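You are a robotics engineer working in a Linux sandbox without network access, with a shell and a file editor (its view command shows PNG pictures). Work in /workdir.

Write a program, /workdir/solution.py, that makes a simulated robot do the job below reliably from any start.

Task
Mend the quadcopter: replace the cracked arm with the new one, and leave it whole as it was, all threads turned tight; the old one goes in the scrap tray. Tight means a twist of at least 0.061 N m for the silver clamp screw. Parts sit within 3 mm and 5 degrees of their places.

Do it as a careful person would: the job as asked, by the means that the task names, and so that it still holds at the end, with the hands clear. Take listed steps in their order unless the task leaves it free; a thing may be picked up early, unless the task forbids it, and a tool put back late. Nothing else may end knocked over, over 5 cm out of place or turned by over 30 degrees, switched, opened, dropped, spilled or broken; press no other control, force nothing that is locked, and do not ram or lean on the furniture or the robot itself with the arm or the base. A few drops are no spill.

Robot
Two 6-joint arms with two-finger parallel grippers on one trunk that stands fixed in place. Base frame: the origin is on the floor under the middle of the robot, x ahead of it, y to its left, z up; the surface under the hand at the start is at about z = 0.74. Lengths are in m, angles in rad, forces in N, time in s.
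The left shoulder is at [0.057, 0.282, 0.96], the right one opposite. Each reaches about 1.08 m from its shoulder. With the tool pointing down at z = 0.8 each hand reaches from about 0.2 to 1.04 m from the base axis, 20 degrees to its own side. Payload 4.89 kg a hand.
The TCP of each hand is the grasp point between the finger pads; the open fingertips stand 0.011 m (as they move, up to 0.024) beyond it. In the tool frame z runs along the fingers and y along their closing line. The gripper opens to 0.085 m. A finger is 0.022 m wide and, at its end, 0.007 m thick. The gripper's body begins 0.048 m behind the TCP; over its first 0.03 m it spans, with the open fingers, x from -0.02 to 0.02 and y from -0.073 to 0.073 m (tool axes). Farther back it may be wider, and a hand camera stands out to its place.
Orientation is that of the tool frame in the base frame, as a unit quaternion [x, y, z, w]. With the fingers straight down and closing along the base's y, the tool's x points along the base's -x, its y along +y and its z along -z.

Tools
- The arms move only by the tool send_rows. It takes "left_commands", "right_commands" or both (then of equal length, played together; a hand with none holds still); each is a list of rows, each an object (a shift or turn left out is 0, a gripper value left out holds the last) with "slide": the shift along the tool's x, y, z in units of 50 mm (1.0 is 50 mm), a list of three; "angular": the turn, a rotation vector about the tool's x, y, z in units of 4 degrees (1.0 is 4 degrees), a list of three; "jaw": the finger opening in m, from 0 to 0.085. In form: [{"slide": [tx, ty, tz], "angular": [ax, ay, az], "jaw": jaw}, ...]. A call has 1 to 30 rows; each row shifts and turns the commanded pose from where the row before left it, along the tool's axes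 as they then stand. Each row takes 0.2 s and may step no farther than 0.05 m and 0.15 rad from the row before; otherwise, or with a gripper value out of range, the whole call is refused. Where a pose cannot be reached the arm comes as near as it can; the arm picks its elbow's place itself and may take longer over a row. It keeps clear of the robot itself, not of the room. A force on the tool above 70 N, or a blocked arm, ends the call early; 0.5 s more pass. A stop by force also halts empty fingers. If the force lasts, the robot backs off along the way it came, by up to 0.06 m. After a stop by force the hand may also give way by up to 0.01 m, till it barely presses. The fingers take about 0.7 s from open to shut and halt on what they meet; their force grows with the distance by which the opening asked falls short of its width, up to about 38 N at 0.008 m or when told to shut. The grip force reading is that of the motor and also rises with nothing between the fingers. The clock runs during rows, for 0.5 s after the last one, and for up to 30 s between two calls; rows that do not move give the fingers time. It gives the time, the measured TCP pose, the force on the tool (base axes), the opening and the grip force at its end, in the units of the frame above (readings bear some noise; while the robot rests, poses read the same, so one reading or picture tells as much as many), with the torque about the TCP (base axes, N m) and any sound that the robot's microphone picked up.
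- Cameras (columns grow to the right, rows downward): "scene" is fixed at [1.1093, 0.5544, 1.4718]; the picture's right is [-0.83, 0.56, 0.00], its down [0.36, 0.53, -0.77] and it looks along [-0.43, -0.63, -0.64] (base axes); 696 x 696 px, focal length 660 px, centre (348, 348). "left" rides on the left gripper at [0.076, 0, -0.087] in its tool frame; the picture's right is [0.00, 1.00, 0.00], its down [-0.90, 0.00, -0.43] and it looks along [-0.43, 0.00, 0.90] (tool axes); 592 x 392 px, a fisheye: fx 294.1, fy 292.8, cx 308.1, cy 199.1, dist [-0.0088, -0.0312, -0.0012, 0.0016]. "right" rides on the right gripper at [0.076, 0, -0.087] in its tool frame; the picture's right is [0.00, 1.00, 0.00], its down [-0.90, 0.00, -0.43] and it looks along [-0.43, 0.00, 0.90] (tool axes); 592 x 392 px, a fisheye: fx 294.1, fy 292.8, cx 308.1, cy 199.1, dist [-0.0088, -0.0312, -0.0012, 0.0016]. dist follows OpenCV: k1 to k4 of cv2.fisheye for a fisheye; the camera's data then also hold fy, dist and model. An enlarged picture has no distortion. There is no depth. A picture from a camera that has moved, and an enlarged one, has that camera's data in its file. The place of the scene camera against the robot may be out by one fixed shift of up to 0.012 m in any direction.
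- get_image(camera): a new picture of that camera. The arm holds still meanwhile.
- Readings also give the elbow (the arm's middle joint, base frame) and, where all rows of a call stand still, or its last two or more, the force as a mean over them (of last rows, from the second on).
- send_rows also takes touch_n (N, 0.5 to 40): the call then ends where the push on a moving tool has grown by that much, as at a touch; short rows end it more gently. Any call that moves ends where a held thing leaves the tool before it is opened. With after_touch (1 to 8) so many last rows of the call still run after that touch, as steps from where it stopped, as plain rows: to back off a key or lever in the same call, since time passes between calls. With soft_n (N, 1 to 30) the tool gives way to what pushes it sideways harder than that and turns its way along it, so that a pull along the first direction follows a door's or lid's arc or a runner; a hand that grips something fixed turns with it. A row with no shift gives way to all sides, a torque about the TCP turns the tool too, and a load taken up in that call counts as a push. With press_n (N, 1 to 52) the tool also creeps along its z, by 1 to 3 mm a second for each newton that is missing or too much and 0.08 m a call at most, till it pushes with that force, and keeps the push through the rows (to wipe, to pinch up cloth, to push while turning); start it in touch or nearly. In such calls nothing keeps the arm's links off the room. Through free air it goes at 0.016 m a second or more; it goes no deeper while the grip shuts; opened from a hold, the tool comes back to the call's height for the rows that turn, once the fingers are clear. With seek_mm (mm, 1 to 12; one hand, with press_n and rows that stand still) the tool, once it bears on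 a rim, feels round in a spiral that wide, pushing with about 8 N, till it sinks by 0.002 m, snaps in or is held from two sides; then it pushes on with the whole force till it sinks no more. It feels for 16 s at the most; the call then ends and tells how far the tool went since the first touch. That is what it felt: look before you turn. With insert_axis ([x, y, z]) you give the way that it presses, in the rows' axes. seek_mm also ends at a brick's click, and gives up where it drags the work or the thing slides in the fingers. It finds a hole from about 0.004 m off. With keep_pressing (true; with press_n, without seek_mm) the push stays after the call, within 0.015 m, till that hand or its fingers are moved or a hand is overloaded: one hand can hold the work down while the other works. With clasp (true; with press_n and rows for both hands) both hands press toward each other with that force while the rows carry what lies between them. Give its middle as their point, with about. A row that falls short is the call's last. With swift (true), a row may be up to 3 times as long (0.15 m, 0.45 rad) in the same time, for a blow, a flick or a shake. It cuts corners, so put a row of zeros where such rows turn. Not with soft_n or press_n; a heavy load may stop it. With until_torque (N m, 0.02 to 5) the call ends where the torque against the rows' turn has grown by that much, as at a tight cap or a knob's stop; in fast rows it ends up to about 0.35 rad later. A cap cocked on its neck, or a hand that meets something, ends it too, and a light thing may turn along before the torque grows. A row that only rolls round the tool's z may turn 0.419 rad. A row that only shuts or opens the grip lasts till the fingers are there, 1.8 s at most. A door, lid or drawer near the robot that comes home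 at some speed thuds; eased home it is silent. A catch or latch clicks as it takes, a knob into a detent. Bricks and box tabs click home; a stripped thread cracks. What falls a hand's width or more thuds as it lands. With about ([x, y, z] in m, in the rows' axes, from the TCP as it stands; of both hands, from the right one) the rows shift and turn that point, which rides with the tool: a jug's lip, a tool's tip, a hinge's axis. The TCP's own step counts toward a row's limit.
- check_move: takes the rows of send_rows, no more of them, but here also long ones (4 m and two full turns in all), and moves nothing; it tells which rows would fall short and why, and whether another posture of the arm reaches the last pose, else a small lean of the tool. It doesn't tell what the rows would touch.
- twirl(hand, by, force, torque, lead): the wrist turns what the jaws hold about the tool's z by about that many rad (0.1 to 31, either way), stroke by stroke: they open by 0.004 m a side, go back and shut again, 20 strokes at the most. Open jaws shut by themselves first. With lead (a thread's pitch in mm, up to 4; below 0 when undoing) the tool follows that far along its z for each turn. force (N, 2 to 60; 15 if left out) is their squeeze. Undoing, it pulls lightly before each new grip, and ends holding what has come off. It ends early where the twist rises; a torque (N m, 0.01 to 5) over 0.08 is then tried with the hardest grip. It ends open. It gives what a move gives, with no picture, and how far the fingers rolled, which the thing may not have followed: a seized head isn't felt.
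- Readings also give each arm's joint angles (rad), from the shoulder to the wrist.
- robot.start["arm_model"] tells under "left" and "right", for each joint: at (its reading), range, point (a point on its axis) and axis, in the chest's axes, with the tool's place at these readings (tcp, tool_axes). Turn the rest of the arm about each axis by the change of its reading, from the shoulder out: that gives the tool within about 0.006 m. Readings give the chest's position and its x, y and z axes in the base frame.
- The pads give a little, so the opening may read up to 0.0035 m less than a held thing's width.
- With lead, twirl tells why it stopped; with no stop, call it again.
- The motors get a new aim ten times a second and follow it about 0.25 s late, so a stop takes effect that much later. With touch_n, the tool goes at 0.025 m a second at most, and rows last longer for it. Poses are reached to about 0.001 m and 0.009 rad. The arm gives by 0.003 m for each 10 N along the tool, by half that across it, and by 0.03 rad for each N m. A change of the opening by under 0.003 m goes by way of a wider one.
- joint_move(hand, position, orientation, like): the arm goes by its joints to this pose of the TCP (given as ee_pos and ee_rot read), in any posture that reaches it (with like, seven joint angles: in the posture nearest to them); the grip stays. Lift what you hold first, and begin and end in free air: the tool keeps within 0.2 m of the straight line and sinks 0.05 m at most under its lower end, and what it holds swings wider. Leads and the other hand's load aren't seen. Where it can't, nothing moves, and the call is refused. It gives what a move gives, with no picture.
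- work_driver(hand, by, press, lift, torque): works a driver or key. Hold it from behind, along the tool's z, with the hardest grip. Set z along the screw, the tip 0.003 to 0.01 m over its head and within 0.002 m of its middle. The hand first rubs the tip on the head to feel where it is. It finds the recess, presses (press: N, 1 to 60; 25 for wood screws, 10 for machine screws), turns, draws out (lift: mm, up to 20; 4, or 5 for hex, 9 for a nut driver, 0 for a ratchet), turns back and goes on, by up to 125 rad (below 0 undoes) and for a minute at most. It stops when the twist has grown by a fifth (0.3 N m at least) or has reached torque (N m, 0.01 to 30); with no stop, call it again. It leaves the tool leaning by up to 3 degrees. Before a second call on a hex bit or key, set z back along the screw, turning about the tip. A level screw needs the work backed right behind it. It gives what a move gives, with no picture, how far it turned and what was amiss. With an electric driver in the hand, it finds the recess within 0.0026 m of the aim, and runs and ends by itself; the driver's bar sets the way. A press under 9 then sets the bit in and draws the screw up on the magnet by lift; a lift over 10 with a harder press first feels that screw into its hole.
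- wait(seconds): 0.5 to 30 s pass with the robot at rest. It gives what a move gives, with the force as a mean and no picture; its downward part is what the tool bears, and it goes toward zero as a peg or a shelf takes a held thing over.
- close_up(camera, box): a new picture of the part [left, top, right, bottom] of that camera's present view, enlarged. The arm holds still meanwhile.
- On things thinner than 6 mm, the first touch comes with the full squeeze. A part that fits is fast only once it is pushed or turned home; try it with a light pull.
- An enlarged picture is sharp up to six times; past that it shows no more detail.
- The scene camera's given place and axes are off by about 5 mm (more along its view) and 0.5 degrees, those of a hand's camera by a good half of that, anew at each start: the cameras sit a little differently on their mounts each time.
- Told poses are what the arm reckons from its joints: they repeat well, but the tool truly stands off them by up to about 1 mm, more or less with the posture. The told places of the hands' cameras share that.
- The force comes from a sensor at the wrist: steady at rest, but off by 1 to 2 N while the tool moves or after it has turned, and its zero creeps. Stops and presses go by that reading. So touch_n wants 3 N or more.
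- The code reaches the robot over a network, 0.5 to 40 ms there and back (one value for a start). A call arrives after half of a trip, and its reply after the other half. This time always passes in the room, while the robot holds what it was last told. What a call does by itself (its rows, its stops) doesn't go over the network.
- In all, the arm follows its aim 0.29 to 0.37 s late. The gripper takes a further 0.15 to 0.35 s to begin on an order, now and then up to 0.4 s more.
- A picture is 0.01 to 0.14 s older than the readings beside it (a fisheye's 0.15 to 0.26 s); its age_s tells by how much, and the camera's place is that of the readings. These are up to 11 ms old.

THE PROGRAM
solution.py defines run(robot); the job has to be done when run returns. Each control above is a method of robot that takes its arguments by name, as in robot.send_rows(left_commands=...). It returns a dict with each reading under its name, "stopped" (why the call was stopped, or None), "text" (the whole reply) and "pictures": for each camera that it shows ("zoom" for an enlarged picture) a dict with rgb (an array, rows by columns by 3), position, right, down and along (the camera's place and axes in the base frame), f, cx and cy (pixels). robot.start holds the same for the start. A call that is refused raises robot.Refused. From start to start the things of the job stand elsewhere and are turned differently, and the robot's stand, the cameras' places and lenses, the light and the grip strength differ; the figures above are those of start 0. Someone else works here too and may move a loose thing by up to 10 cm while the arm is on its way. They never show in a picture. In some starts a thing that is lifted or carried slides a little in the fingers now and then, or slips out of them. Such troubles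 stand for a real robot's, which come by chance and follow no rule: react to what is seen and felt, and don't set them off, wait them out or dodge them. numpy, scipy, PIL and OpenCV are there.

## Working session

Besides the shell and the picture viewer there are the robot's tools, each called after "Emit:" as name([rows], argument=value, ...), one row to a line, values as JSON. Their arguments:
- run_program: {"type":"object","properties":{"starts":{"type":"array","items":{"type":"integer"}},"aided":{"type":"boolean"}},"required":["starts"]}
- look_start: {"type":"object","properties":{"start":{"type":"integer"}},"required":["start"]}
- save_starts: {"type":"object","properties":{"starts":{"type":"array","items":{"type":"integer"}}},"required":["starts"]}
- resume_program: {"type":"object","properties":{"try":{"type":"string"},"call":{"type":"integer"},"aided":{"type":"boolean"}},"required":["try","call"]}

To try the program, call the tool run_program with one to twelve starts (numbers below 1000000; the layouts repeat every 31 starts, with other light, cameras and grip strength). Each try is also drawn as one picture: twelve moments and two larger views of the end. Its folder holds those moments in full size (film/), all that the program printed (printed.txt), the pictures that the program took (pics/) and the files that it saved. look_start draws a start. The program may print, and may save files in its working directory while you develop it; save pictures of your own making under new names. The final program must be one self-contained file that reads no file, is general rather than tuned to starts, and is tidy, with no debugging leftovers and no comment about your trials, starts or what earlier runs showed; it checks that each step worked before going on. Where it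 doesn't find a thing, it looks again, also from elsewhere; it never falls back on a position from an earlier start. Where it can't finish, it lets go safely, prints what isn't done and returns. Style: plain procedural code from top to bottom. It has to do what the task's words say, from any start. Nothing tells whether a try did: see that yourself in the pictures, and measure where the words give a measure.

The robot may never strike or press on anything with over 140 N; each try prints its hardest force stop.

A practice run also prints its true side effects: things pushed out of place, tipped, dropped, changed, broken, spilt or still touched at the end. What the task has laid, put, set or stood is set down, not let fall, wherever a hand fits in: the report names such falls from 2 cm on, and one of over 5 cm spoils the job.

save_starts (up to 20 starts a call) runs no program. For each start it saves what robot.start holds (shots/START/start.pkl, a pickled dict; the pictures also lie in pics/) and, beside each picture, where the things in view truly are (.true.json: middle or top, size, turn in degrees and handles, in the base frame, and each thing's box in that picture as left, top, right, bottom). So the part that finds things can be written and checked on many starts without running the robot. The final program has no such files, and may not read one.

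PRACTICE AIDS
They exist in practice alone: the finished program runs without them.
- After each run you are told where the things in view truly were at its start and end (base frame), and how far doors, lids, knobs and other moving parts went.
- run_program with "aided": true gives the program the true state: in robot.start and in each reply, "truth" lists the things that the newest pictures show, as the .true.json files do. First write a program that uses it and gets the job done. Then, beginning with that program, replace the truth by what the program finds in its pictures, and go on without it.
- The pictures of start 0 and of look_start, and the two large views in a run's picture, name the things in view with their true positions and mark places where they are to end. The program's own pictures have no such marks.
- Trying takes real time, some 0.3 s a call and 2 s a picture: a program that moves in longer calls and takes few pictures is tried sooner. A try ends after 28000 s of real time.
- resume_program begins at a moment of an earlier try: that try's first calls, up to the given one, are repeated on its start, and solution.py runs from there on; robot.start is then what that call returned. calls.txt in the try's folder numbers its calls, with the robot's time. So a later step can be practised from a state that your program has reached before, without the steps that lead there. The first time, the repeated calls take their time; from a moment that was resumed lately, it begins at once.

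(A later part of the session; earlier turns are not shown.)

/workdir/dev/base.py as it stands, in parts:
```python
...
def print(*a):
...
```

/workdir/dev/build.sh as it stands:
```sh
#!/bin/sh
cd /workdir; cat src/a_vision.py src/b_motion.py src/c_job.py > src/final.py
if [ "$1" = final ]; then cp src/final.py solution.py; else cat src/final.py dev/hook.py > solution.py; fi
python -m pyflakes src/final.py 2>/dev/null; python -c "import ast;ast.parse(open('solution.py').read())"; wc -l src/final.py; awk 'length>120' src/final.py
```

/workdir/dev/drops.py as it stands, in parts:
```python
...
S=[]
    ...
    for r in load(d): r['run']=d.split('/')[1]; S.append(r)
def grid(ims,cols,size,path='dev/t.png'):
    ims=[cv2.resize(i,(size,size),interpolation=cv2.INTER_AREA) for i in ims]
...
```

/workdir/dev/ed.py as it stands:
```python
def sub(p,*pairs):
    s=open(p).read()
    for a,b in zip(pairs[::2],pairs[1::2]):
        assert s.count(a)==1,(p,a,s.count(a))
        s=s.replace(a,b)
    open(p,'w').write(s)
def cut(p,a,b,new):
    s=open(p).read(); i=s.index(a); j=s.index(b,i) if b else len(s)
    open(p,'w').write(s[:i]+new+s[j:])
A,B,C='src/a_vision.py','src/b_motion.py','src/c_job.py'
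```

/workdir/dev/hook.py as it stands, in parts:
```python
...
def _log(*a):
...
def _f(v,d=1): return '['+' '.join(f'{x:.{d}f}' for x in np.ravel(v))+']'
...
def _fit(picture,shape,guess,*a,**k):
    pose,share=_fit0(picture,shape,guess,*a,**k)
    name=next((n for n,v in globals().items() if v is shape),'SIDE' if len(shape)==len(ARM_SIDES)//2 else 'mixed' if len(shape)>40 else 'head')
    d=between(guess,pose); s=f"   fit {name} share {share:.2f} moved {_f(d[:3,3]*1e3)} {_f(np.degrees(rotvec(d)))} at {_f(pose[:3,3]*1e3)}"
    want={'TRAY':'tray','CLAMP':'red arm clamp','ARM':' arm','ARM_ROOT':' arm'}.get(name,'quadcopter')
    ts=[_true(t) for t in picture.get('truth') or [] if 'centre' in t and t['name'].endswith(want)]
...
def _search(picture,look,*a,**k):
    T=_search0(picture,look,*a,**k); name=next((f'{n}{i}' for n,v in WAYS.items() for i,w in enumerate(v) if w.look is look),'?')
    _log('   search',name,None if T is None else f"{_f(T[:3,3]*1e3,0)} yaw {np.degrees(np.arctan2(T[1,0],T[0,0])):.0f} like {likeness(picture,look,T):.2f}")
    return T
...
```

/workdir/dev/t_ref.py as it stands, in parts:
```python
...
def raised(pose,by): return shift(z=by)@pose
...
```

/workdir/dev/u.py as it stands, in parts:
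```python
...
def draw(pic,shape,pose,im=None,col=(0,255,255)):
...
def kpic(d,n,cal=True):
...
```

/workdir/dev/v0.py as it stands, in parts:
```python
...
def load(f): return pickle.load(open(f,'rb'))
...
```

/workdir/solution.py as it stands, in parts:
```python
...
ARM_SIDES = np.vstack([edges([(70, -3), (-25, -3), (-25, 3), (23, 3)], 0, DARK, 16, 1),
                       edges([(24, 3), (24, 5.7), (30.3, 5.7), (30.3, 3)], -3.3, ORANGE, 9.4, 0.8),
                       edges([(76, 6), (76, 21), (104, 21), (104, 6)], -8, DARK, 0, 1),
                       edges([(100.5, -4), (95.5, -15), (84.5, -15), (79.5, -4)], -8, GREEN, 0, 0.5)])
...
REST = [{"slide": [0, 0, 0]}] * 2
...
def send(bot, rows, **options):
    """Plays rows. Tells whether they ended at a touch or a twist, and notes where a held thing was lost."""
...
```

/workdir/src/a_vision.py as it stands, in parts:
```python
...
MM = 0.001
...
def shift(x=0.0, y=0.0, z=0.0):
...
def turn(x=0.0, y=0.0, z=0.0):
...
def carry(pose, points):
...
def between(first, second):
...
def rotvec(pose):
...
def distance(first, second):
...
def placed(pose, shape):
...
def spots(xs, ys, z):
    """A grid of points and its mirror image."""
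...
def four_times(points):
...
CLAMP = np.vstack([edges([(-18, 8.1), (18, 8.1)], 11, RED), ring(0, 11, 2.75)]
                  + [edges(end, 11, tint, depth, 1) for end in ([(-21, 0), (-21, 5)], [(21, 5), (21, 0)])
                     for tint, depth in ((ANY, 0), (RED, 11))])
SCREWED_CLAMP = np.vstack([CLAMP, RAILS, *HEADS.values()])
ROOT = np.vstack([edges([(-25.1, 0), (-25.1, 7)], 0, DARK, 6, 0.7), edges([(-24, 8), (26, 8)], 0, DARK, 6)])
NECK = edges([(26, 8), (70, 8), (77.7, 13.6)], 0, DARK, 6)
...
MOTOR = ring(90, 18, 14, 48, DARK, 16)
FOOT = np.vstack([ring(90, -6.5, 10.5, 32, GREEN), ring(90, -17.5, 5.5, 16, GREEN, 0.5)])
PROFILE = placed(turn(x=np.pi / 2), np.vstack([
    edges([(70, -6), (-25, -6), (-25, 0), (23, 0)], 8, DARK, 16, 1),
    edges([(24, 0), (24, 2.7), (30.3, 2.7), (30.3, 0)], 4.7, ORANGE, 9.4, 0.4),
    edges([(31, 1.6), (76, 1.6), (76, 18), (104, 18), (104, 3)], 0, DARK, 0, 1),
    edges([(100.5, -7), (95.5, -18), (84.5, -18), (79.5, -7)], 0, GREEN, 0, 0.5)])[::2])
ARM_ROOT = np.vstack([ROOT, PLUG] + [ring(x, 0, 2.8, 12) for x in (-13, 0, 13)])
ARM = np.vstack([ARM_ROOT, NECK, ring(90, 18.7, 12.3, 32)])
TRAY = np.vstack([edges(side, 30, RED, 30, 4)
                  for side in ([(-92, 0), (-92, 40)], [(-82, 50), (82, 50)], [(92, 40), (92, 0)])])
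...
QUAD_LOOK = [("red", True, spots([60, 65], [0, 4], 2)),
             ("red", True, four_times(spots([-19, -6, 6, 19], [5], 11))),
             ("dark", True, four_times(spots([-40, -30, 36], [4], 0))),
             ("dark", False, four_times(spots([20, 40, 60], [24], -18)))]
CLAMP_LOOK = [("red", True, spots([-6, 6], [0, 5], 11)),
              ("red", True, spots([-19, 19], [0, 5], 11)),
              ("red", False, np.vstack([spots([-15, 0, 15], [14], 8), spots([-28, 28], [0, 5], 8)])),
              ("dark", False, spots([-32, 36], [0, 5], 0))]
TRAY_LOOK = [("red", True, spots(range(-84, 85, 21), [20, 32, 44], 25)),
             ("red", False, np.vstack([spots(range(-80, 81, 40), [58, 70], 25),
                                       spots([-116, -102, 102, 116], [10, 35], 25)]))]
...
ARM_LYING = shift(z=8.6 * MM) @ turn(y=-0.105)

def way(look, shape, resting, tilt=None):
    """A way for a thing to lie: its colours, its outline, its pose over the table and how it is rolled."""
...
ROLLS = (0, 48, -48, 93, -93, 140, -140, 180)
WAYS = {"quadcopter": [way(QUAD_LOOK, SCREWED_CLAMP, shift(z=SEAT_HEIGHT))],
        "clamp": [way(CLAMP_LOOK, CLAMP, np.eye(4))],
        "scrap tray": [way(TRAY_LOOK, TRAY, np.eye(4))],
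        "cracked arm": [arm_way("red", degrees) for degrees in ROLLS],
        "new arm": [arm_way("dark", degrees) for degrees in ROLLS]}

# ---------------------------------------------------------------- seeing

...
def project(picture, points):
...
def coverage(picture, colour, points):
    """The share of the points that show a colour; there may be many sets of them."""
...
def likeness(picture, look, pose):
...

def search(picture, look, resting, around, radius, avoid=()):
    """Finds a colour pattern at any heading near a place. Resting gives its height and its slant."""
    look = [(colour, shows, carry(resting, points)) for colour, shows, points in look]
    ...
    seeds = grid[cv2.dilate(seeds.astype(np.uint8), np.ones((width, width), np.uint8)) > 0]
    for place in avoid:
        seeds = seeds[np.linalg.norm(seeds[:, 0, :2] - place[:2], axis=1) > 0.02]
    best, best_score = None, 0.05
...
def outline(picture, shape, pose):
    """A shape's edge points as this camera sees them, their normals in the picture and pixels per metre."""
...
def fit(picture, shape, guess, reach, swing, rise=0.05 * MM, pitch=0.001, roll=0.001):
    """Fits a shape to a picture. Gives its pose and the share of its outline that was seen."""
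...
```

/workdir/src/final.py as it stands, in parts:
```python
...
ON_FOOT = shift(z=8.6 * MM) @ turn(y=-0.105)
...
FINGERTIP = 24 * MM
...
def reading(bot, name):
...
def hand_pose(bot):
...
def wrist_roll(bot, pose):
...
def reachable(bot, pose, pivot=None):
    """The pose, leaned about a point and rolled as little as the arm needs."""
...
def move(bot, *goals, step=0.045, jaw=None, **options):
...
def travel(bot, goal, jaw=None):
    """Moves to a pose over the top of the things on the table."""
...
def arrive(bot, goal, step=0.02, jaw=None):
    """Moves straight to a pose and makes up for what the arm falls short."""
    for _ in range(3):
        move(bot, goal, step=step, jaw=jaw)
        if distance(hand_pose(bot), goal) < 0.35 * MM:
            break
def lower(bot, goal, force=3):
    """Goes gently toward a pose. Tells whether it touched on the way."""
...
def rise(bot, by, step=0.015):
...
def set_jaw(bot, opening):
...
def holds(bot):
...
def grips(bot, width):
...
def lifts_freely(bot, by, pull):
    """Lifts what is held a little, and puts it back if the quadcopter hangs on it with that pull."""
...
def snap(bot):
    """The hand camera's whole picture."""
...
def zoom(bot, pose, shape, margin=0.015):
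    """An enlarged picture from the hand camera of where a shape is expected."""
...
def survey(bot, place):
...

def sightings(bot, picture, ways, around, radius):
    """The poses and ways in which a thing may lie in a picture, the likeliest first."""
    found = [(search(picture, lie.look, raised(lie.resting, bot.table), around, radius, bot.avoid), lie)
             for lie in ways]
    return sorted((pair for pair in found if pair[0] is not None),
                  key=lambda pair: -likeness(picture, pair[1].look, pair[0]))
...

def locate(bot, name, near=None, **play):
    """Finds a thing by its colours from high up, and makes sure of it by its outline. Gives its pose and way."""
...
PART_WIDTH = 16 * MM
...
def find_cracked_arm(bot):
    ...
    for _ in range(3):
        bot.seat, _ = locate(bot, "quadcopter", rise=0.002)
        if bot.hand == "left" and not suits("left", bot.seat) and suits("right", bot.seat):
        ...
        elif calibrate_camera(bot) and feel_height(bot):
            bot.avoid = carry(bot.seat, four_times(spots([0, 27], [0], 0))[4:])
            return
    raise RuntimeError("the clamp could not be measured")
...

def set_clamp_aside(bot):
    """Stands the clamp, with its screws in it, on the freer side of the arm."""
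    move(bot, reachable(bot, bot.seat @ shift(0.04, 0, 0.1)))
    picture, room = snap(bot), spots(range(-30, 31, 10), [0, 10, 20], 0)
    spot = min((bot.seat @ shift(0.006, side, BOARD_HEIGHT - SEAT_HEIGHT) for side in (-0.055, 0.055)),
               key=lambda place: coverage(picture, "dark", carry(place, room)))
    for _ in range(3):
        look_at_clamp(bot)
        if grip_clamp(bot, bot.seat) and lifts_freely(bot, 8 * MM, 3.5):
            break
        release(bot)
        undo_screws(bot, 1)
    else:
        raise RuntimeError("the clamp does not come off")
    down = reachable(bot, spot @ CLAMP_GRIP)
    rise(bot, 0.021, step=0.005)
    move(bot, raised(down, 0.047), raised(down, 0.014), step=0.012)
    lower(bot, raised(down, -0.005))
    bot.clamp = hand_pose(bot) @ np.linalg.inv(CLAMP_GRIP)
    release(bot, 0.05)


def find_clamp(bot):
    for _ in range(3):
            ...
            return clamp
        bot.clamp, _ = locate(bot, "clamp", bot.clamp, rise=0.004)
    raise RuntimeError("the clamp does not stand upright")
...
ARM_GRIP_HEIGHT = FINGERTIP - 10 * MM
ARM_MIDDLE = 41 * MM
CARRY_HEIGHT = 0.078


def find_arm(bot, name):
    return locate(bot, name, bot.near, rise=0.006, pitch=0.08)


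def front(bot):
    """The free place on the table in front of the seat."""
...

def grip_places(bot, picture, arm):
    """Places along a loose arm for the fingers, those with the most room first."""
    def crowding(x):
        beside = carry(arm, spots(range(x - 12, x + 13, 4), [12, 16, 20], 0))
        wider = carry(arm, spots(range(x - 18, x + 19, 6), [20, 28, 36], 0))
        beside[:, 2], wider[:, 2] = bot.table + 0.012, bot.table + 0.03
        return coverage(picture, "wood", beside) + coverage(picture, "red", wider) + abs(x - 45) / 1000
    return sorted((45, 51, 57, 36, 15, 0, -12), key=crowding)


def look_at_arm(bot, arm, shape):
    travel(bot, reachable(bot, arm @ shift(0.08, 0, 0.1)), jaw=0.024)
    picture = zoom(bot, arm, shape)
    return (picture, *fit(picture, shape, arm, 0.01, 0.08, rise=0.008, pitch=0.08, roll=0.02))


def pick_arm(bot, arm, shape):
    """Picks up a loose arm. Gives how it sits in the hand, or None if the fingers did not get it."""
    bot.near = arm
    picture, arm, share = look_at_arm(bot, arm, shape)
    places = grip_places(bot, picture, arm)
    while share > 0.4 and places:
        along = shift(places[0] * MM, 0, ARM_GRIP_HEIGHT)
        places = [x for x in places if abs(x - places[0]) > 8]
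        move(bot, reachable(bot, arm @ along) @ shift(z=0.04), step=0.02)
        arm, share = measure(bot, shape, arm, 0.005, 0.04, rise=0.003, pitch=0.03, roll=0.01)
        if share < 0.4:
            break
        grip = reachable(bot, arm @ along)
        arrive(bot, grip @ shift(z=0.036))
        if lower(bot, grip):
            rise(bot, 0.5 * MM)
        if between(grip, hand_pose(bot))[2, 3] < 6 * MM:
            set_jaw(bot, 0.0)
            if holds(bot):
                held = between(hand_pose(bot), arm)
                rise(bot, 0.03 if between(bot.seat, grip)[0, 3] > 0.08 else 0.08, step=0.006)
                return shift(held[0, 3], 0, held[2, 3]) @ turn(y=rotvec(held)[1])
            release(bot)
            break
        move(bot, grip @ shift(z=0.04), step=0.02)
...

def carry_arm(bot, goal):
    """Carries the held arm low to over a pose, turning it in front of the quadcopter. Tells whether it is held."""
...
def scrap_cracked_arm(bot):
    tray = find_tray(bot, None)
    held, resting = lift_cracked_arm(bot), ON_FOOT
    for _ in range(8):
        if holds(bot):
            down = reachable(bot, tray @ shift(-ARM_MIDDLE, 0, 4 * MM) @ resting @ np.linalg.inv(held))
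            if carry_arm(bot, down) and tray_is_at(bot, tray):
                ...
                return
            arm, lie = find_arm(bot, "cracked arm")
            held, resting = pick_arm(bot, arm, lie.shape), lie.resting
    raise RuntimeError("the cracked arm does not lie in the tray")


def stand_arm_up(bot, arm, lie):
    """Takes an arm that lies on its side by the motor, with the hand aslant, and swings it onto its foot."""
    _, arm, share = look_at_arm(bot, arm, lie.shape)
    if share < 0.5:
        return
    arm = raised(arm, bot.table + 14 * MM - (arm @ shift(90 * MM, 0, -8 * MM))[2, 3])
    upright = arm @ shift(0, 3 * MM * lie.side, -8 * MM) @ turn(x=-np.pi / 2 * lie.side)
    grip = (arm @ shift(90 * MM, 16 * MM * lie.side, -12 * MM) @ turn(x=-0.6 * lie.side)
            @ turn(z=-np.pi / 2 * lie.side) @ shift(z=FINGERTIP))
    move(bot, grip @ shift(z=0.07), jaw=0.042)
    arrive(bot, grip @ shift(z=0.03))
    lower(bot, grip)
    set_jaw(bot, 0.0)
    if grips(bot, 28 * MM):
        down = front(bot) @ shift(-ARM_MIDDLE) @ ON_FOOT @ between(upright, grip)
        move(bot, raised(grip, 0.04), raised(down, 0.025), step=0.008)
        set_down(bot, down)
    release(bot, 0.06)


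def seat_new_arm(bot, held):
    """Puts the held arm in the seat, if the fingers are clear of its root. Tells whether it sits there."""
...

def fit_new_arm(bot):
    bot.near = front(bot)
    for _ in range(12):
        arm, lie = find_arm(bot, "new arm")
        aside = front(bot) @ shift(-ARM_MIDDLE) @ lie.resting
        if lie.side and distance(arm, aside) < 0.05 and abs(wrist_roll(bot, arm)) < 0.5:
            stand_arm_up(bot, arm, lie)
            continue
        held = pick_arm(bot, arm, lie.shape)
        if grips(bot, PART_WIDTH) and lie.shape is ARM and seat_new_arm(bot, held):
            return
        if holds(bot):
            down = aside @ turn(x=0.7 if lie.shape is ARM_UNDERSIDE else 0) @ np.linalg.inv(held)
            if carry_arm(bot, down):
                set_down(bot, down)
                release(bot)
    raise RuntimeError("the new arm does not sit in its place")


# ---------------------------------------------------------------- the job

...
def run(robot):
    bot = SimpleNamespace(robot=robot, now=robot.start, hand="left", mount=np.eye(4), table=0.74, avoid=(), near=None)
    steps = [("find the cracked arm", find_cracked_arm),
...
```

```bash
cd /workdir; cat > dev/t_fp.py <<'E'
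from drops import *
from multiprocessing import Pool
def job(k):
    r=S[k]; p=[kpic(r['run'],i) for i in r['ids'][:3]]; t=r['t']; T=shift(*t['centre'])@turn(z=np.radians(t['yaw']))
    own=carry(T,spots(range(-70,71,10),[0,12],0)); out=[]
    for av,pic,rad in ((r['avoid'],p[1],0.2),(np.vstack([r['avoid'],own]),p[0],0.3)):
        best=(0,0,0,0,None)
        for ro,w in zip(ROLLS,WAYS[r['name']]):
            G=search(pic,w.look,shift(z=r['table'])@w.resting,t['centre'],rad,av)
            if G is None: continue
            L=likeness(pic,w.look,G)
            P,s=fit(p[2] if rad==0.2 else pic,w.shape,G,0.012,0.15,rise=0.006,pitch=0.08)
            if L*s>best[0]*best[1]: best=(L,s,likeness(pic,w.look,P),ro,(between(r['seat'],G)[:2,3]*1e3).round())
        out.append(best)
    return out
if __name__=='__main__':
    cv2.setNumThreads(1)
    R=Pool(2).map(job,range(len(S))); f=lambda b:f"{b[0]:.2f} {b[1]:.2f} {b[2]:.2f} {b[3]}"
    print('true, worst'); 
    for k in sorted(range(len(S)),key=lambda k:R[k][0][0]*R[k][0][1])[:12]: print(k,f(R[k][0]))
    print('false, best')
    for k in sorted(range(len(S)),key=lambda k:-R[k][1][0])[:16]: print(k,S[k]['name'],f(R[k][1]),R[k][1][4])
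E
export OMP_NUM_THREADS=1 OPENBLAS_NUM_THREADS=1; time python dev/t_fp.py
```

```text
true, worst
47 0.20 0.34 0.19 0
18 0.52 0.26 0.27 -48
46 0.34 0.41 0.26 0
0 0.63 0.28 0.33 48
17 0.61 0.36 0.56 180
34 0.49 0.47 0.31 0
32 0.62 0.37 0.51 48
22 0.91 0.26 0.81 93
29 0.73 0.33 0.71 180
48 0.75 0.32 0.41 93
40 0.77 0.31 0.21 -93
38 0.75 0.36 0.62 48
false, best
42 new arm 0.88 0.52 0.59 -48 [-87.  75.]
31 new arm 0.66 0.31 0.49 93 [-87.   3.]
35 new arm 0.65 0.63 0.91 93 [79. 23.]
53 new arm 0.65 0.38 0.37 -93 [-79. -16.]
54 new arm 0.64 0.37 0.53 93 [-80. -14.]
2 new arm 0.63 0.35 0.45 93 [-79.  -8.]
1 new arm 0.61 0.49 0.17 93 [-74. -23.]
8 new arm 0.61 0.36 0.29 -93 [-78. -11.]
29 new arm 0.61 0.40 0.44 -93 [-78.  -7.]
11 new arm 0.59 0.32 0.49 93 [-79.  -7.]
43 new arm 0.58 0.39 0.45 -93 [-92.  -2.]
7 new arm 0.57 0.35 0.59 93 [-78. -12.]
26 new arm 0.57 0.50 0.35 -93 [-83.   4.]
9 new arm 0.53 0.45 0.35 -93 [-82.   7.]
37 new arm 0.51 0.42 0.00 -93 [-81.   7.]
25 new arm 0.51 0.51 0.34 -93 [-83.   4.]
real	2m41.231s
user	4m56.672s
sys	0m8.886s
```

```bash
cd /workdir; python - <<'E'
import sys; sys.path.insert(0,'dev')
from ed import *
sub(A,'def search(picture, look, resting, around, radius, avoid=()):\n    """Finds a colour pattern at any heading near a place. Resting gives its height and its slant."""',
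'def search(picture, look, resting, around, radius, avoid):\n    """Finds a colour pattern at any heading near a place, but not where its first colour is known to be."""',
'''    for place in avoid:
        seeds = seeds[np.linalg.norm(seeds[:, 0, :2] - place[:2], axis=1) > 0.02]''','''    for place in avoid.get(key_colour, ()):
        seeds = seeds[np.linalg.norm(seeds[:, 0, :2] - place[:2], axis=1) > 0.025]''')
sub('dev/t_fp.py',"for av,pic,rad in ((r['avoid'],p[1],0.2),(np.vstack([r['avoid'],own]),p[0],0.3)):",
"""q=carry(r['seat'],four_times(spots(range(-50,101,15),[5],0))); oth=q[len(q)//4:]; av0={'orange':oth,'green':np.vstack([oth,carry(r['seat'],spots([-10,10],[0],0))])}
    for av,pic,rad in ((av0,p[1],0.2),({c:np.vstack([v,own]) for c,v in av0.items()},p[0],0.3)):""")
E
export OMP_NUM_THREADS=1 OPENBLAS_NUM_THREADS=1; time python dev/t_fp.py
```

```text
true, worst
47 0.20 0.34 0.19 0
18 0.52 0.26 0.27 -48
46 0.34 0.41 0.26 0
0 0.63 0.28 0.33 48
17 0.61 0.36 0.56 180
34 0.49 0.47 0.31 0
32 0.62 0.37 0.51 48
22 0.91 0.26 0.81 93
29 0.73 0.33 0.71 180
48 0.75 0.32 0.41 93
40 0.77 0.31 0.21 -93
38 0.75 0.36 0.62 48
false, best
41 new arm 0.67 0.30 0.50 93 [-92.  -1.]
43 new arm 0.66 0.33 0.41 93 [-92.  -2.]
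42 new arm 0.60 0.56 0.58 0 [-94.  75.]
1 new arm 0.51 0.51 0.07 -48 [59. -8.]
49 new arm 0.49 0.49 0.37 48 [ 14. 189.]
27 new arm 0.36 0.40 0.06 -48 [ 43. 238.]
21 new arm 0.35 0.48 0.01 -140 [-115.    7.]
31 new arm 0.33 0.32 0.00 -48 [-178.  229.]
2 new arm 0.32 0.45 0.15 48 [59.  0.]
54 new arm 0.31 0.46 0.00 48 [-262.  141.]
9 new arm 0.28 0.29 0.00 -48 [-143.  250.]
35 new arm 0.28 0.37 0.25 48 [-214.  205.]
15 new arm 0.27 0.53 0.18 0 [ 36. -29.]
25 new arm 0.26 0.45 0.10 -48 [ 45. 236.]
7 new arm 0.26 0.43 0.16 -48 [ 51. 222.]
16 new arm 0.25 0.54 0.15 0 [ 39. -25.]
real	1m40.440s
user	3m10.007s
sys	0m4.380s
```

```bash
cd /workdir; python - <<'E'
import sys; sys.path.insert(0,'dev')
from drops import *
ims=[]
for k,ro in ((41,93),(42,0),(1,-48),(49,48),(21,-140),(35,48)):
    r=S[k]; pic=kpic(r['run'],r['ids'][0]); t=r['t']; T=shift(*t['centre'])@turn(z=np.radians(t['yaw']))
    own=carry(T,spots(range(-70,71,10),[0,12],0))
    q=carry(r['seat'],four_times(spots(range(-50,101,15),[5],0))); oth=q[len(q)//4:]; av0={'orange':oth,'green':np.vstack([oth,carry(r['seat'],spots([-10,10],[0],0))])}
    w=WAYS[r['name']][ROLLS.index(ro)]
    G=search(pic,w.look,shift(z=r['table'])@w.resting,t['centre'],0.3,{c:np.vstack([v,own]) for c,v in av0.items()})
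    im=draw(pic,w.shape[::3],G)
    for q in project(pic,oth): cv2.circle(im,(int(q[0]),int(q[1])),1,(255,255,0),-1)
    ims.append(im)
cv2.imwrite('dev/t.png',np.vstack([np.hstack(ims[:3]),np.hstack(ims[3:])])[:,:,::-1])
E
```

```text
(no output)
```

View /workdir/dev/t.png

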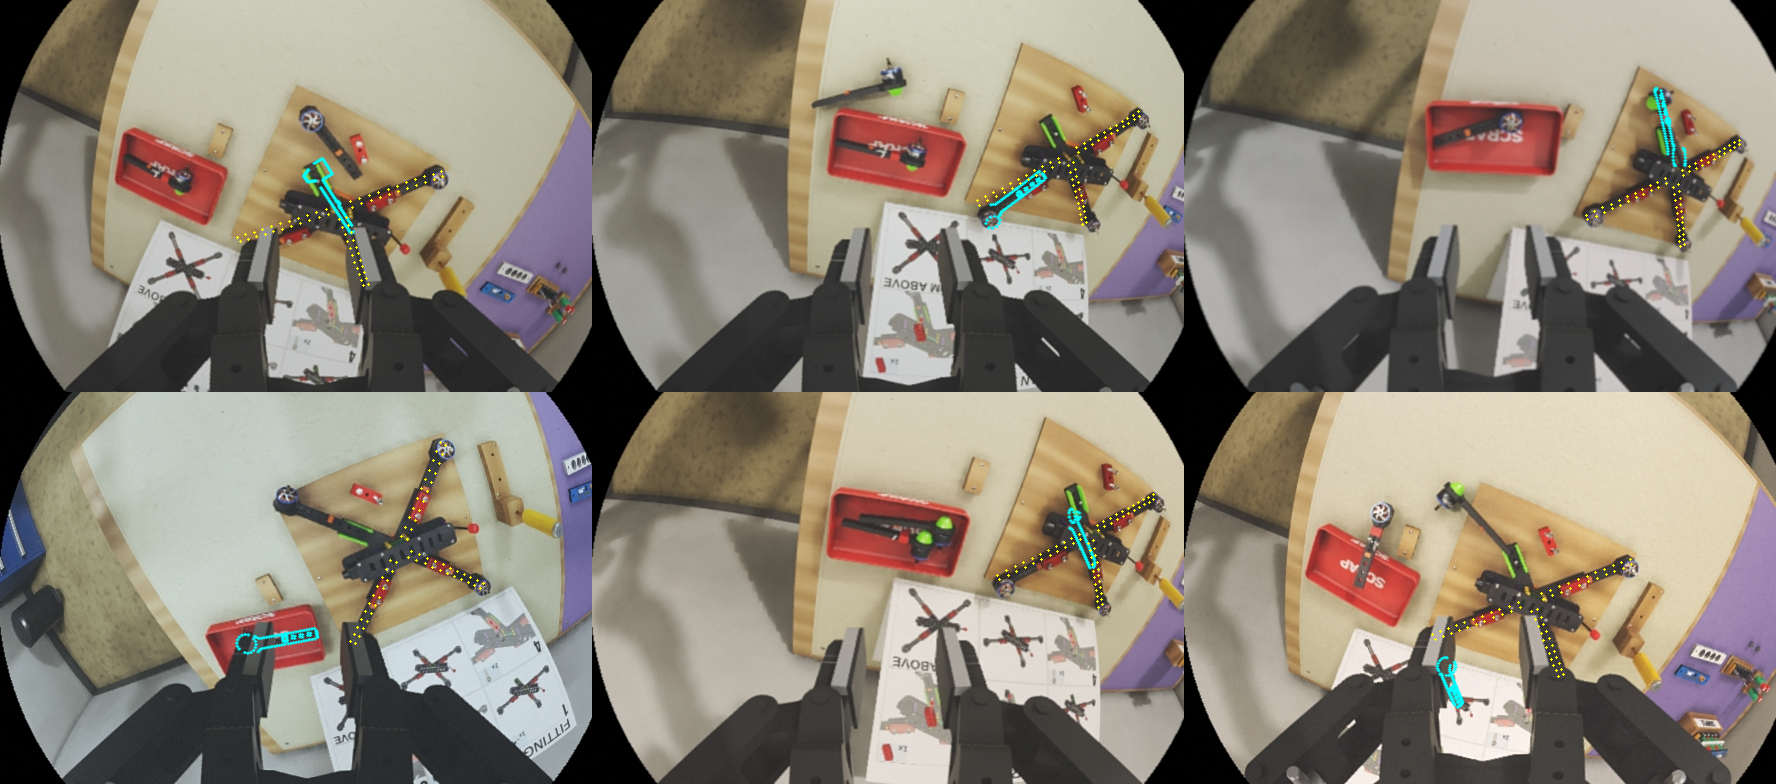

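```bash
cd /workdir; python - <<'E'
import sys; sys.path.insert(0,'dev')
from ed import *
cut(A,'def way(look','# ---------------------------------------------------------------- seeing','''def way(look, shape, resting, roll=0.0, **play):
    """A way for a thing to lie: its colours, its outline, its pose over the table and the play in that."""
    return SimpleNamespace(look=look, shape=shape, resting=resting, roll=roll, play=play)


def arm_rolled(angle):
    return shift(z=-3 * MM) @ turn(x=angle) @ shift(z=3 * MM)


def arm_way(band, degrees):
    """An arm rolled about its length, in a frame that is not. The band is its colour where the cracked one has tape."""
    plug, foot = ("orange", spots([26, 28], [0, 2], 2.7)), ("green", spots([87, 93], [0, 3], -13))
    mark, shape = {0: (plug, ARM), 48: (plug, np.vstack([ARM_ROOT, NECK, MOTOR])), 93: (foot, PROFILE)}.get(
        abs(degrees), (foot, np.vstack([ROOT, NECK, FOOT])))
    body = [mark, ("dark", np.vstack([spots([73], [0, 5], -3), spots([78, 102], [5, 11], -3)])),
            (band, spots([60, 65], [4], -3)),
            ("dark", spots([-21, -7, 7, 20], [0, 5], -3)), ("dark", spots([35, 43, 52], [5], -3))]
    beside = np.vstack([spots([10, 30, 40, 50, 60], [15], -3), spots([115], [0, 8], -3)])
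    roll = np.radians(degrees)
    look = [(colour, True, carry(arm_rolled(roll), points)) for colour, points in body] + [("dark", False, beside)]
    play = {} if shape is PROFILE else {"rise": 0.006, "pitch": 0.06, "roll": 0.02}
    return SimpleNamespace(look=look, shape=placed(arm_rolled(roll), shape), resting=shift(z=13 * MM) @ turn(y=-0.05),
                           roll=roll, play=play)


ROLLS = (0, 48, -48, 93, -93, 140, -140, 180)
WAYS = {"quadcopter": [way(QUAD_LOOK, SCREWED_CLAMP, shift(z=SEAT_HEIGHT), rise=0.002)],
        "clamp": [way(CLAMP_LOOK, CLAMP, shift(z=BOARD_HEIGHT), rise=0.004)],
        "scrap tray": [way(TRAY_LOOK, TRAY, np.eye(4))],
        "cracked arm": [arm_way("red", degrees) for degrees in ROLLS],
        "new arm": [arm_way("dark", degrees) for degrees in ROLLS]}


''')
sub(A,'''def way(look, shape, resting, roll=0.0, **play):''','''def way(look, shape, resting, angle=0.0, **play):''','resting=resting, roll=roll, play=play)\n\n\ndef arm_rolled','resting=resting, angle=angle, play=play)\n\n\ndef arm_rolled',
'''    roll = np.radians(degrees)
    look = [(colour, True, carry(arm_rolled(roll), points))''','''    angle = np.radians(degrees)
    look = [(colour, True, carry(arm_rolled(angle), points))''',
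'''    return SimpleNamespace(look=look, shape=placed(arm_rolled(roll), shape), resting=shift(z=13 * MM) @ turn(y=-0.05),
                           roll=roll, play=play)''','''    return way(look, placed(arm_rolled(angle), shape), shift(z=13 * MM) @ turn(y=-0.05), angle, **play)''')
cut(B,'def locate(',None,'''def locate(bot, name, near=None):
    """Finds a thing by its colours from high up, and makes sure of it by its outline. Gives its pose and way."""
    best, best_score = None, 0.05
    for place in likely_places(bot, WAYS[name], near):
        seen = sightings(bot, survey(bot, place), WAYS[name], place, 0.3)
        if seen and np.linalg.norm(seen[0][0][:2, 3] - place[:2]) > 0.07:
            place = seen[0][0][:3, 3]
            seen = sightings(bot, survey(bot, place), WAYS[name], place, 0.2)
        for guess, lie in seen[:3]:
            if likeness(bot.lens, lie.look, guess) < best_score:
                break
            picture = zoom(bot, guess, lie.shape, 0.035)
            middle = lie.look[0][2].mean(0)
            for yaw in (0, np.pi):
                start = guess @ shift(*middle) @ turn(z=yaw) @ shift(*-middle)
                pose, share = fit(picture, lie.shape, start, 0.012, 0.15, **lie.play)
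                score = share * likeness(bot.lens, lie.look, pose)
                if score > best_score:
                    best, best_score = (pose, lie), score
        if best_score > 0.2:
            break
    if best is None:
        raise RuntimeError(f"the {name} was not found")
    return best
''')
E
grep -n "search\|fit ARM " runs/011_start0/log.txt | cut -c1-170 | head -20; ls runs/011_start0 | head -5; sed -n 1,200p src_v1/c_job.py | grep -n "ON_FOOT\|ARM_LYING" ; grep -n "ARM_LYING" src_v1/*.py | cut -c1-170
```

```text
3:   search QUAD_LOOK [817 56 764] yaw 180 like 0.91
6:   search QUAD_LOOK [825 54 764] yaw 180 like 0.86
117:   search TRAY_LOOK [730 -170 740] yaw 24 like 0.74
120:   search TRAY_LOOK [725 -175 740] yaw 20 like 0.71
136:   search TRAY_LOOK [729 -177 740] yaw 20 like 1.00
142:   search NEW_LOOK [597 82 753] yaw -56 like 0.91
145:   search NEW_LOOK [600 76 753] yaw -56 like 0.88
147:   fit ARM share 0.72 moved [0.1 1.8 -0.8] [-0.0 -2.1 -0.0] at [601.6 77.4 752.1] ERR [-0.5 -0.7 3.4] [-0.0 1.0 -0.0]
148:   fit ARM share 0.52 moved [1.5 -1.1 6.1] [0.0 -1.2 0.4] at [630.1 33.8 761.6] ERR [52.3 -1.5 7.4] [-6.8 0.0 -179.5]
151:   fit ARM share 0.69 moved [0.4 0.6 -3.1] [-0.4 -1.6 -0.2] at [602.5 77.2 749.0] ERR [-0.1 -0.1 0.2] [-0.4 -0.7 -0.3]
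155:   fit ARM share 0.73 moved [0.2 0.4 -0.3] [-0.0 0.4 0.0] at [602.9 77.2 748.7] ERR [0.0 0.3 -0.1] [-0.4 -0.2 -0.2]
182:   fit ARM share 0.83 moved [-0.2 -0.2 0.2] [0.0 -0.1 0.1] at [824.1 54.9 764.0] ERR [0.9 0.1 0.0] [-0.0 -0.0 -0.2]
cal.pkl
calls.txt
film
film.png
fits.pkl
src_v1/c_job.py:311:ARM_LYING = shift(z=8.6 * MM) @ turn(y=-0.105)
src_v1/c_job.py:397:            down = lay_arm(bot, held, tray @ shift(-41 * MM, 0, 4 * MM) @ ARM_LYING, 0.06)
src_v1/c_job.py:432:            down = lay_arm(bot, held, bot.seat @ shift(0.06, 0, BOARD_HEIGHT - SEAT_HEIGHT) @ ARM_LYING, 0.04)
src_v1/final.py:793:ARM_LYING = shift(z=8.6 * MM) @ turn(y=-0.105)
src_v1/final.py:879:            down = lay_arm(bot, held, tray @ shift(-41 * MM, 0, 4 * MM) @ ARM_LYING, 0.06)
src_v1/final.py:914:            down = lay_arm(bot, held, bot.seat @ shift(0.06, 0, BOARD_HEIGHT - SEAT_HEIGHT) @ ARM_LYING, 0.04)
```

```bash
cd /workdir; python - <<'E'
import sys; sys.path.insert(0,'dev')
from ed import *
sub(A,'ARM_LYING = shift(z=8.6 * MM) @ turn(y=-0.105)\n','')
sub(C,'locate(bot, "quadcopter", rise=0.002)','locate(bot, "quadcopter")',
'''            bot.avoid = carry(bot.seat, four_times(spots([0, 27], [0], 0))[4:])
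''','',
'locate(bot, "clamp", bot.clamp, rise=0.004)','locate(bot, "clamp", bot.clamp)',
'''def find_arm(bot, name):
    return locate(bot, name, bot.near, rise=0.006, pitch=0.08)


''','',
'ARM_MIDDLE = 41 * MM\n','ARM_LYING = shift(-41 * MM, 0, 8.6 * MM) @ turn(y=-0.105)\n',
'table=0.74, avoid=(), near=None)','table=0.74, seat=None, near=None)')
sub(B,'''def sightings(bot, picture, ways, around, radius):
    """The poses and ways in which a thing may lie in a picture, the likeliest first."""
    found = [(search(picture, lie.look, raised(lie.resting, bot.table), around, radius, bot.avoid), lie)
             for lie in ways]
''','''def known_colours(seat):
    """Where the quadcopter itself shows the colours that loose parts are known by."""
    others = carry(seat, four_times(spots(range(-50, 101, 15), [5], 0))[22:])
    return {"red": others, "orange": others, "green": np.vstack([others, carry(seat, spots([-20, -5, 10], [5], 0))])}


def sightings(bot, picture, ways, around, radius):
    """The poses and ways in which a thing may lie in a picture, the likeliest first."""
    avoid = {} if bot.seat is None else known_colours(bot.seat)
    found = [(search(picture, lie.look, raised(lie.resting, bot.table), around, radius, avoid), lie) for lie in ways]
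''')
sub(C,'''    for _ in range(3):
        bot.seat, _ = locate(bot, "quadcopter")''','''    for _ in range(3):
        bot.seat = None
        bot.seat, _ = locate(bot, "quadcopter")''')
cut(C,'def grip_places','def carry_arm','''def grip_places(bot, picture, arm):
    """Places along a loose arm for the fingers, those with the most room first."""
    def crowding(x):
        beside = carry(arm, spots(range(x - 12, x + 13, 4), [13, 16, 20], 0))
        wider = carry(arm, spots(range(x - 18, x + 19, 6), [20, 28, 36], 0))
        beside[:, 2], wider[:, 2] = bot.table + 0.012, bot.table + 0.03
        return (sum(coverage(picture, colour, beside) for colour in ("wood", "green", "dark"))
                + coverage(picture, "red", wider) + abs(x - 45) / 1000)
    return sorted((45, 51, 57, 36, 15, 0, -12), key=crowding)


def look_at_arm(bot, arm, lie):
    travel(bot, reachable(bot, arm @ shift(0.08, 0, 0.1)), jaw=0.028 if lie.angle else 0.024)
    picture = zoom(bot, arm, lie.shape)
    return (picture, *fit(picture, lie.shape, arm, 0.01, 0.08, **lie.play))


def pick_arm(bot, arm, lie):
    """Picks up a loose arm. Gives how it sits in the hand, or None if the fingers did not get it."""
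    bot.near = arm
    picture, arm, share = look_at_arm(bot, arm, lie)
    places = grip_places(bot, picture, arm)
    while places and share * likeness(picture, lie.look, arm) > 0.02:
        along = shift(places[0] * MM, 0, ARM_GRIP_HEIGHT)
        places = [x for x in places if abs(x - places[0]) > 8]
        move(bot, reachable(bot, arm @ along) @ shift(z=0.04), step=0.02, touch_n=8)
        arm, share = measure(bot, lie.shape, arm, 0.005, 0.04, **lie.play)
        if share < (0.15 if lie.angle else 0.35):
            break
        grip = reachable(bot, arm @ along)
        arrive(bot, grip @ shift(z=0.036))
        if lower(bot, grip):
            rise(bot, 0.5 * MM)
        if between(grip, hand_pose(bot))[2, 3] < 6 * MM:
            set_jaw(bot, 0.0)
            held = between(hand_pose(bot), arm)
            if holds(bot) and lifts_freely(bot, 8 * MM, 3.5):
                rise(bot, 0.02 if between(bot.seat, grip)[0, 3] > 0.03 else 0.07, step=0.006)
                return shift(held[0, 3], 0, held[2, 3]) @ turn(y=rotvec(held)[1])
            release(bot)
            break
        move(bot, grip @ shift(z=0.04), step=0.02)
    return None


''')
sub(C,'held, resting = lift_cracked_arm(bot), ON_FOOT','held = lift_cracked_arm(bot)',
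'tray @ shift(-ARM_MIDDLE, 0, 4 * MM) @ resting @ np.linalg.inv(held)','raised(tray, 4 * MM) @ ARM_LYING @ np.linalg.inv(held)',
'''            arm, lie = find_arm(bot, "cracked arm")
            held, resting = pick_arm(bot, arm, lie.shape), lie.resting
''','''            held = pick_arm(bot, *locate(bot, "cracked arm", bot.near))
''')
cut(C,'def stand_arm_up','def seat_new_arm','''def stand_arm_up(bot, arm, lie):
    """Takes an arm that lies on its side by the motor, with the hand aslant, and swings it onto its foot."""
    _, arm, share = look_at_arm(bot, arm, lie)
    if share < 0.3:
        return
    side = np.sign(lie.angle)
    on_motor = (shift(90 * MM, -4 * MM * side, 13 * MM) @ turn(x=-0.96 * side) @ turn(z=np.pi / 2 * side)
                @ shift(z=FINGERTIP))
    grip, down = arm @ arm_rolled(lie.angle) @ on_motor, front(bot) @ ARM_LYING @ on_motor
    move(bot, raised(grip @ shift(z=0.04), 0.05), jaw=0.042)
    arrive(bot, grip @ shift(z=0.035))
    lower(bot, grip)
    set_jaw(bot, 0.0)
    if grips(bot, 28 * MM):
        move(bot, raised(grip, 0.03), raised(down, 0.025), step=0.008)
        set_down(bot, down)
    release(bot, 0.06)


''')
cut(C,'def fit_new_arm','# ---------------------------------------------------------------- the job','''def fit_new_arm(bot):
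    bot.near = aside = front(bot) @ ARM_LYING
    for _ in range(12):
        arm, lie = locate(bot, "new arm", bot.near)
        if 0 < abs(lie.angle) < 2 and distance(arm, aside) < 0.05 and abs(wrist_roll(bot, arm)) < 0.5:
            stand_arm_up(bot, arm, lie)
            continue
        held = pick_arm(bot, arm, lie)
        if grips(bot, PART_WIDTH) and abs(lie.angle) < 1 and seat_new_arm(bot, held):
            return
        if holds(bot):
            upside_down = abs(lie.angle) > 2 and reading(bot, "width") > 0.012
            down = aside @ turn(x=0.7 * upside_down) @ np.linalg.inv(held)
            if carry_arm(bot, down):
                set_down(bot, down)
                release(bot)
    raise RuntimeError("the new arm does not sit in its place")


''')
cut(C,'def set_clamp_aside','def find_clamp','''def set_clamp_aside(bot):
    """Stands the clamp, with its screws in it, on the freer side of the arm."""
    move(bot, reachable(bot, bot.seat @ shift(0.04, 0, 0.1)))
    picture, room = snap(bot), spots(range(-30, 31, 10), [0, 10, 20, 30], 0)
    spot = min((bot.seat @ shift(0, side, BOARD_HEIGHT - SEAT_HEIGHT) for side in (-0.078, 0.078)),
               key=lambda place: coverage(picture, "dark", carry(place, room)))
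    for _ in range(3):
        look_at_clamp(bot)
        if grip_clamp(bot, bot.seat) and lifts_freely(bot, 8 * MM, 3.5):
            break
        release(bot)
        undo_screws(bot, 1)
    else:
        raise RuntimeError("the clamp does not come off")
    down = reachable(bot, spot @ CLAMP_GRIP)
    rise(bot, 0.021, step=0.005)
    move(bot, raised(down, 0.047), raised(down, 0.014), step=0.012)
    lower(bot, raised(down, -0.005))
    bot.clamp = hand_pose(bot) @ np.linalg.inv(CLAMP_GRIP)
    release(bot, 0.05)


''')
E
grep -n "set_clamp_aside" runs/011_start0/log.txt | cut -c1-150 | tail -14;  grep -n "put_clamp_back" runs/011_start0/log.txt | cut -c1-200 | head -12; for d in runs/011_start*; do grep "set_clamp_aside/release/rise" $d/log.txt | tail -1 | cut -d' ' -f5-8 | tr '\n' ' '; python -c "
import pickle,numpy as np;print((pickle.load(open('$d/cal.pkl','rb'))['seat'][:2,3]*1e3).round())"; done
```

```text
85:60 set_clamp_aside/snap PIC left TRUTH new[625 44 761]/-56/6 red[824 55 770]/180/0 sil[837 55 770]/45/0 sil[811 55 770]/45/0 cra[783 55 772]/180/0 
86:61 set_clamp_aside/look_at_clamp/travel_near t 153.1 p [793.7 54.6 828.3] F [0.4 -1.3 -2.3] Tz 0.02 w 13.7 g 0.0 j6 -2.843  
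89:63 set_clamp_aside/grip_clamp/arrive t 154.7 p [823.2 55.3 822.0] F [0.4 -0.6 -2.2] Tz 0.02 w 25.6 g 0.0 j6 -2.866  
90:64 set_clamp_aside/grip_clamp/arrive t 156.0 p [824.4 54.6 821.9] F [0.8 -1.1 -2.4] Tz 0.02 w 25.6 g 0.2 j6 -2.855  
91:65 set_clamp_aside/grip_clamp/arrive t 157.3 p [823.9 54.9 822.0] F [0.3 -1.0 -2.6] Tz 0.01 w 25.6 g 0.1 j6 -2.864  
92:66 set_clamp_aside/grip_clamp/lower t 161.0 p [823.8 54.7 792.0] F [0.3 -0.3 0.4] Tz 0.01 w 25.6 g 0.1 j6 -2.862 {'touch_n': 3} 
93:67 set_clamp_aside/grip_clamp/set_jaw t 162.5 p [823.8 54.7 792.1] F [0.0 0.1 0.6] Tz 0.01 w 16.0 g 38.0 j6 -2.862  
94:68 set_clamp_aside/lifts_freely t 164.0 p [823.8 54.7 792.1] F [-0.1 -0.2 0.6] Tz 0.0 w 16.0 g 37.4 j6 -2.862  
95:69 set_clamp_aside/lifts_freely t 166.7 p [823.4 54.9 800.0] F [0.3 -0.2 -0.2] Tz -0.01 w 16.0 g 37.8 j6 -2.862  
97:70 set_clamp_aside/rise t 168.8 p [823.4 54.6 821.0] F [0.8 0.1 -0.5] Tz -0.01 w 16.0 g 38.5 j6 -2.862  
98:71 set_clamp_aside t 171.5 p [817.8 110.4 788.1] F [0.8 -0.5 0.6] Tz 0.02 w 16.0 g 38.1 j6 -2.915  
99:72 set_clamp_aside/lower t 173.8 p [818.1 109.5 774.0] F [0.2 0.2 0.2] Tz 0.0 w 16.0 g 38.4 j6 -2.927 {'touch_n': 3} ['stopped in row 9 (left hand)
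100:73 set_clamp_aside/release/set_jaw t 175.1 p [818.0 109.5 774.0] F [0.2 0.4 0.0] Tz -0.01 w 26.4 g 0.0 j6 -2.927  
101:74 set_clamp_aside/release/rise t 176.9 p [817.7 109.7 823.6] F [-0.5 0.7 -0.6] Tz -0.02 w 26.4 g 0.0 j6 -2.927  
184:126 put_clamp_back/find_clamp/travel_near t 258.6 p [788.6 109.6 826.5] F [0.3 0.1 -0.2] Tz -0.01 w 25.6 g 0.0 j6 -2.913  
187:128 put_clamp_back/grip_clamp/arrive t 260.3 p [817.4 109.6 803.1] F [0.2 0.5 -0.3] Tz 0.01 w 25.6 g 0.0 j6 -2.923  
188:129 put_clamp_back/grip_clamp/arrive t 261.6 p [818.2 109.2 803.5] F [-0.1 0.0 -0.1] Tz -0.01 w 25.6 g 0.1 j6 -2.923  
189:130 put_clamp_back/grip_clamp/arrive t 262.9 p [818.1 109.2 803.5] F [0.0 -0.2 -0.2] Tz -0.01 w 25.6 g 0.1 j6 -2.922  
190:131 put_clamp_back/grip_clamp/lower t 266.4 p [818.2 108.8 774.1] F [0.2 0.8 0.8] Tz 0.02 w 25.6 g 0.1 j6 -2.92 {'touch_n': 3} 
191:132 put_clamp_back/grip_clamp/set_jaw t 267.7 p [818.2 108.8 774.2] F [0.3 1.2 1.0] Tz 0.02 w 16.0 g 37.7 j6 -2.92  
192:133 put_clamp_back/rise t 270.2 p [817.6 109.1 814.7] F [0.4 -0.3 -0.5] Tz -0.01 w 16.0 g 37.8 j6 -2.92  
193:134 put_clamp_back t 272.3 p [823.8 54.6 814.5] F [-0.3 0.3 -0.1] Tz 0.0 w 16.0 g 38.3 j6 -2.861  
194:135 put_clamp_back/in_hand/zoom PIC left TRUTH new[784 55 772]/180/0 red[824 54 792]/180/1 sil[838 54 789]/45/1 sil[812 54 789]/46/1 cra[722 -179 765]/20/6 lon[893 54 778]/-135/0 scr[725 -176 755]
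197:136 put_clamp_back/lower_onto_pin/arrive t 273.7 p [823.6 56.0 808.2] F [0.0 0.2 0.6] Tz 0.01 w 16.0 g 37.6 j6 -2.861  
198:137 put_clamp_back/lower_onto_pin/arrive t 275.0 p [823.9 55.1 808.1] F [0.1 0.6 0.2] Tz 0.0 w 16.0 g 38.0 j6 -2.85  
199:138 put_clamp_back/lower_onto_pin/lower t 277.4 p [824.0 55.0 792.2] F [-0.1 0.1 1.0] Tz 0.01 w 16.0 g 37.8 j6 -2.85 {'touch_n': 5} ['stopped in row 9 (left hand): the force on the tool changed by
p [817.7 109.7 823.6] [824.  54.]
p [852.8 144.5 823.8] [859.  89.]
p [601.1 103.6 823.8] [644.  70.]
p [551.1 154.3 823.6] [595. 121.]
p [781.7 73.2 824.6] [788.  19.]
p [890.5 180.2 823.6] [895. 125.]
p [853.3 143.9 823.7] [860.  90.]
p [600.1 104.4 824.1] [644.  71.]
p [854.0 71.4 823.2] [859.  18.]
p [855.1 146.9 824.7] [860.  91.]
p [854.9 74.6 823.8] [860.  19.]
p [600.9 105.0 824.5] [644.  71.]
```

```bash
cd /workdir; python - <<'E'
import sys; sys.path.insert(0,'dev')
from ed import *
sub('dev/hook.py',"""'SIDE' if len(shape)==len(ARM_SIDES)//2 else 'mixed' if len(shape)>40 else 'head')""","""next((('ARM' if not w.angle else f'ARM{np.degrees(w.angle):.0f}') for n,v in WAYS.items() for w in v if w.shape is shape),'mixed' if len(shape)>40 else 'head'))""",
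""".get(name,'quadcopter')""",""".get(name,' arm' if name.startswith('ARM') else 'quadcopter')""",
"""    _log('   search',name,None if T is None else""","""    if T is not None and likeness(picture,look,T)>0.15: _log('   search',name,None if T is None else""",
"""next((f'{n}{i}' for n,v""","""next((f'{n}{np.degrees(w.angle):.0f}' for n,v""")
E
cat > dev/exp3.py <<'E'

# forced drops, development only
_D={'rng':None,'plan':None}
_move0=move
def _move(bot,*goals,**k):
    w=[];fr=_sys._getframe(1)
    while fr: w.append(fr.f_code.co_name); fr=fr.f_back
    if _D['rng'] is None:
        _D['rng']=r=np.random.default_rng(int(abs(bot.robot.start['left_ee_pos'][0])*1e5)+SEED); _D['plan']={'scrap_cracked_arm':r.choice([1,1,1,3,3]),'fit_new_arm':r.choice([0,1,3,3,5,5])}
    for step in _D['plan']:
        if step in w and w[0] in('carry_arm','seat_new_arm') and holds(bot):
            _D['plan'][step]-=1
            if _D['plan'][step]==-1:
                a=hand_pose(bot); f=_D['rng'].uniform(0.05,0.45) if (step=='scrap_cracked_arm' and distance(a,bot.seat)<0.1) else _D['rng'].uniform(0.55,1)
                _move0(bot,shift(*(goals[0][:3,3]-a[:3,3])*f)@a,**k); _log('   FORCED DROP',step,_f(between(bot.seat,hand_pose(bot))[:3,3]*1e3,0))
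                send(bot,[{'jaw':0.026}]+2*REST); send(bot,[{'jaw':0.0}]); bot.near=hand_pose(bot)
    return _move0(bot,*goals,**k)
move=_move
E
dev/build.sh; (echo "SEED=0"; cat dev/exp3.py) >> solution.py
```

```text
1066 src/final.py
```

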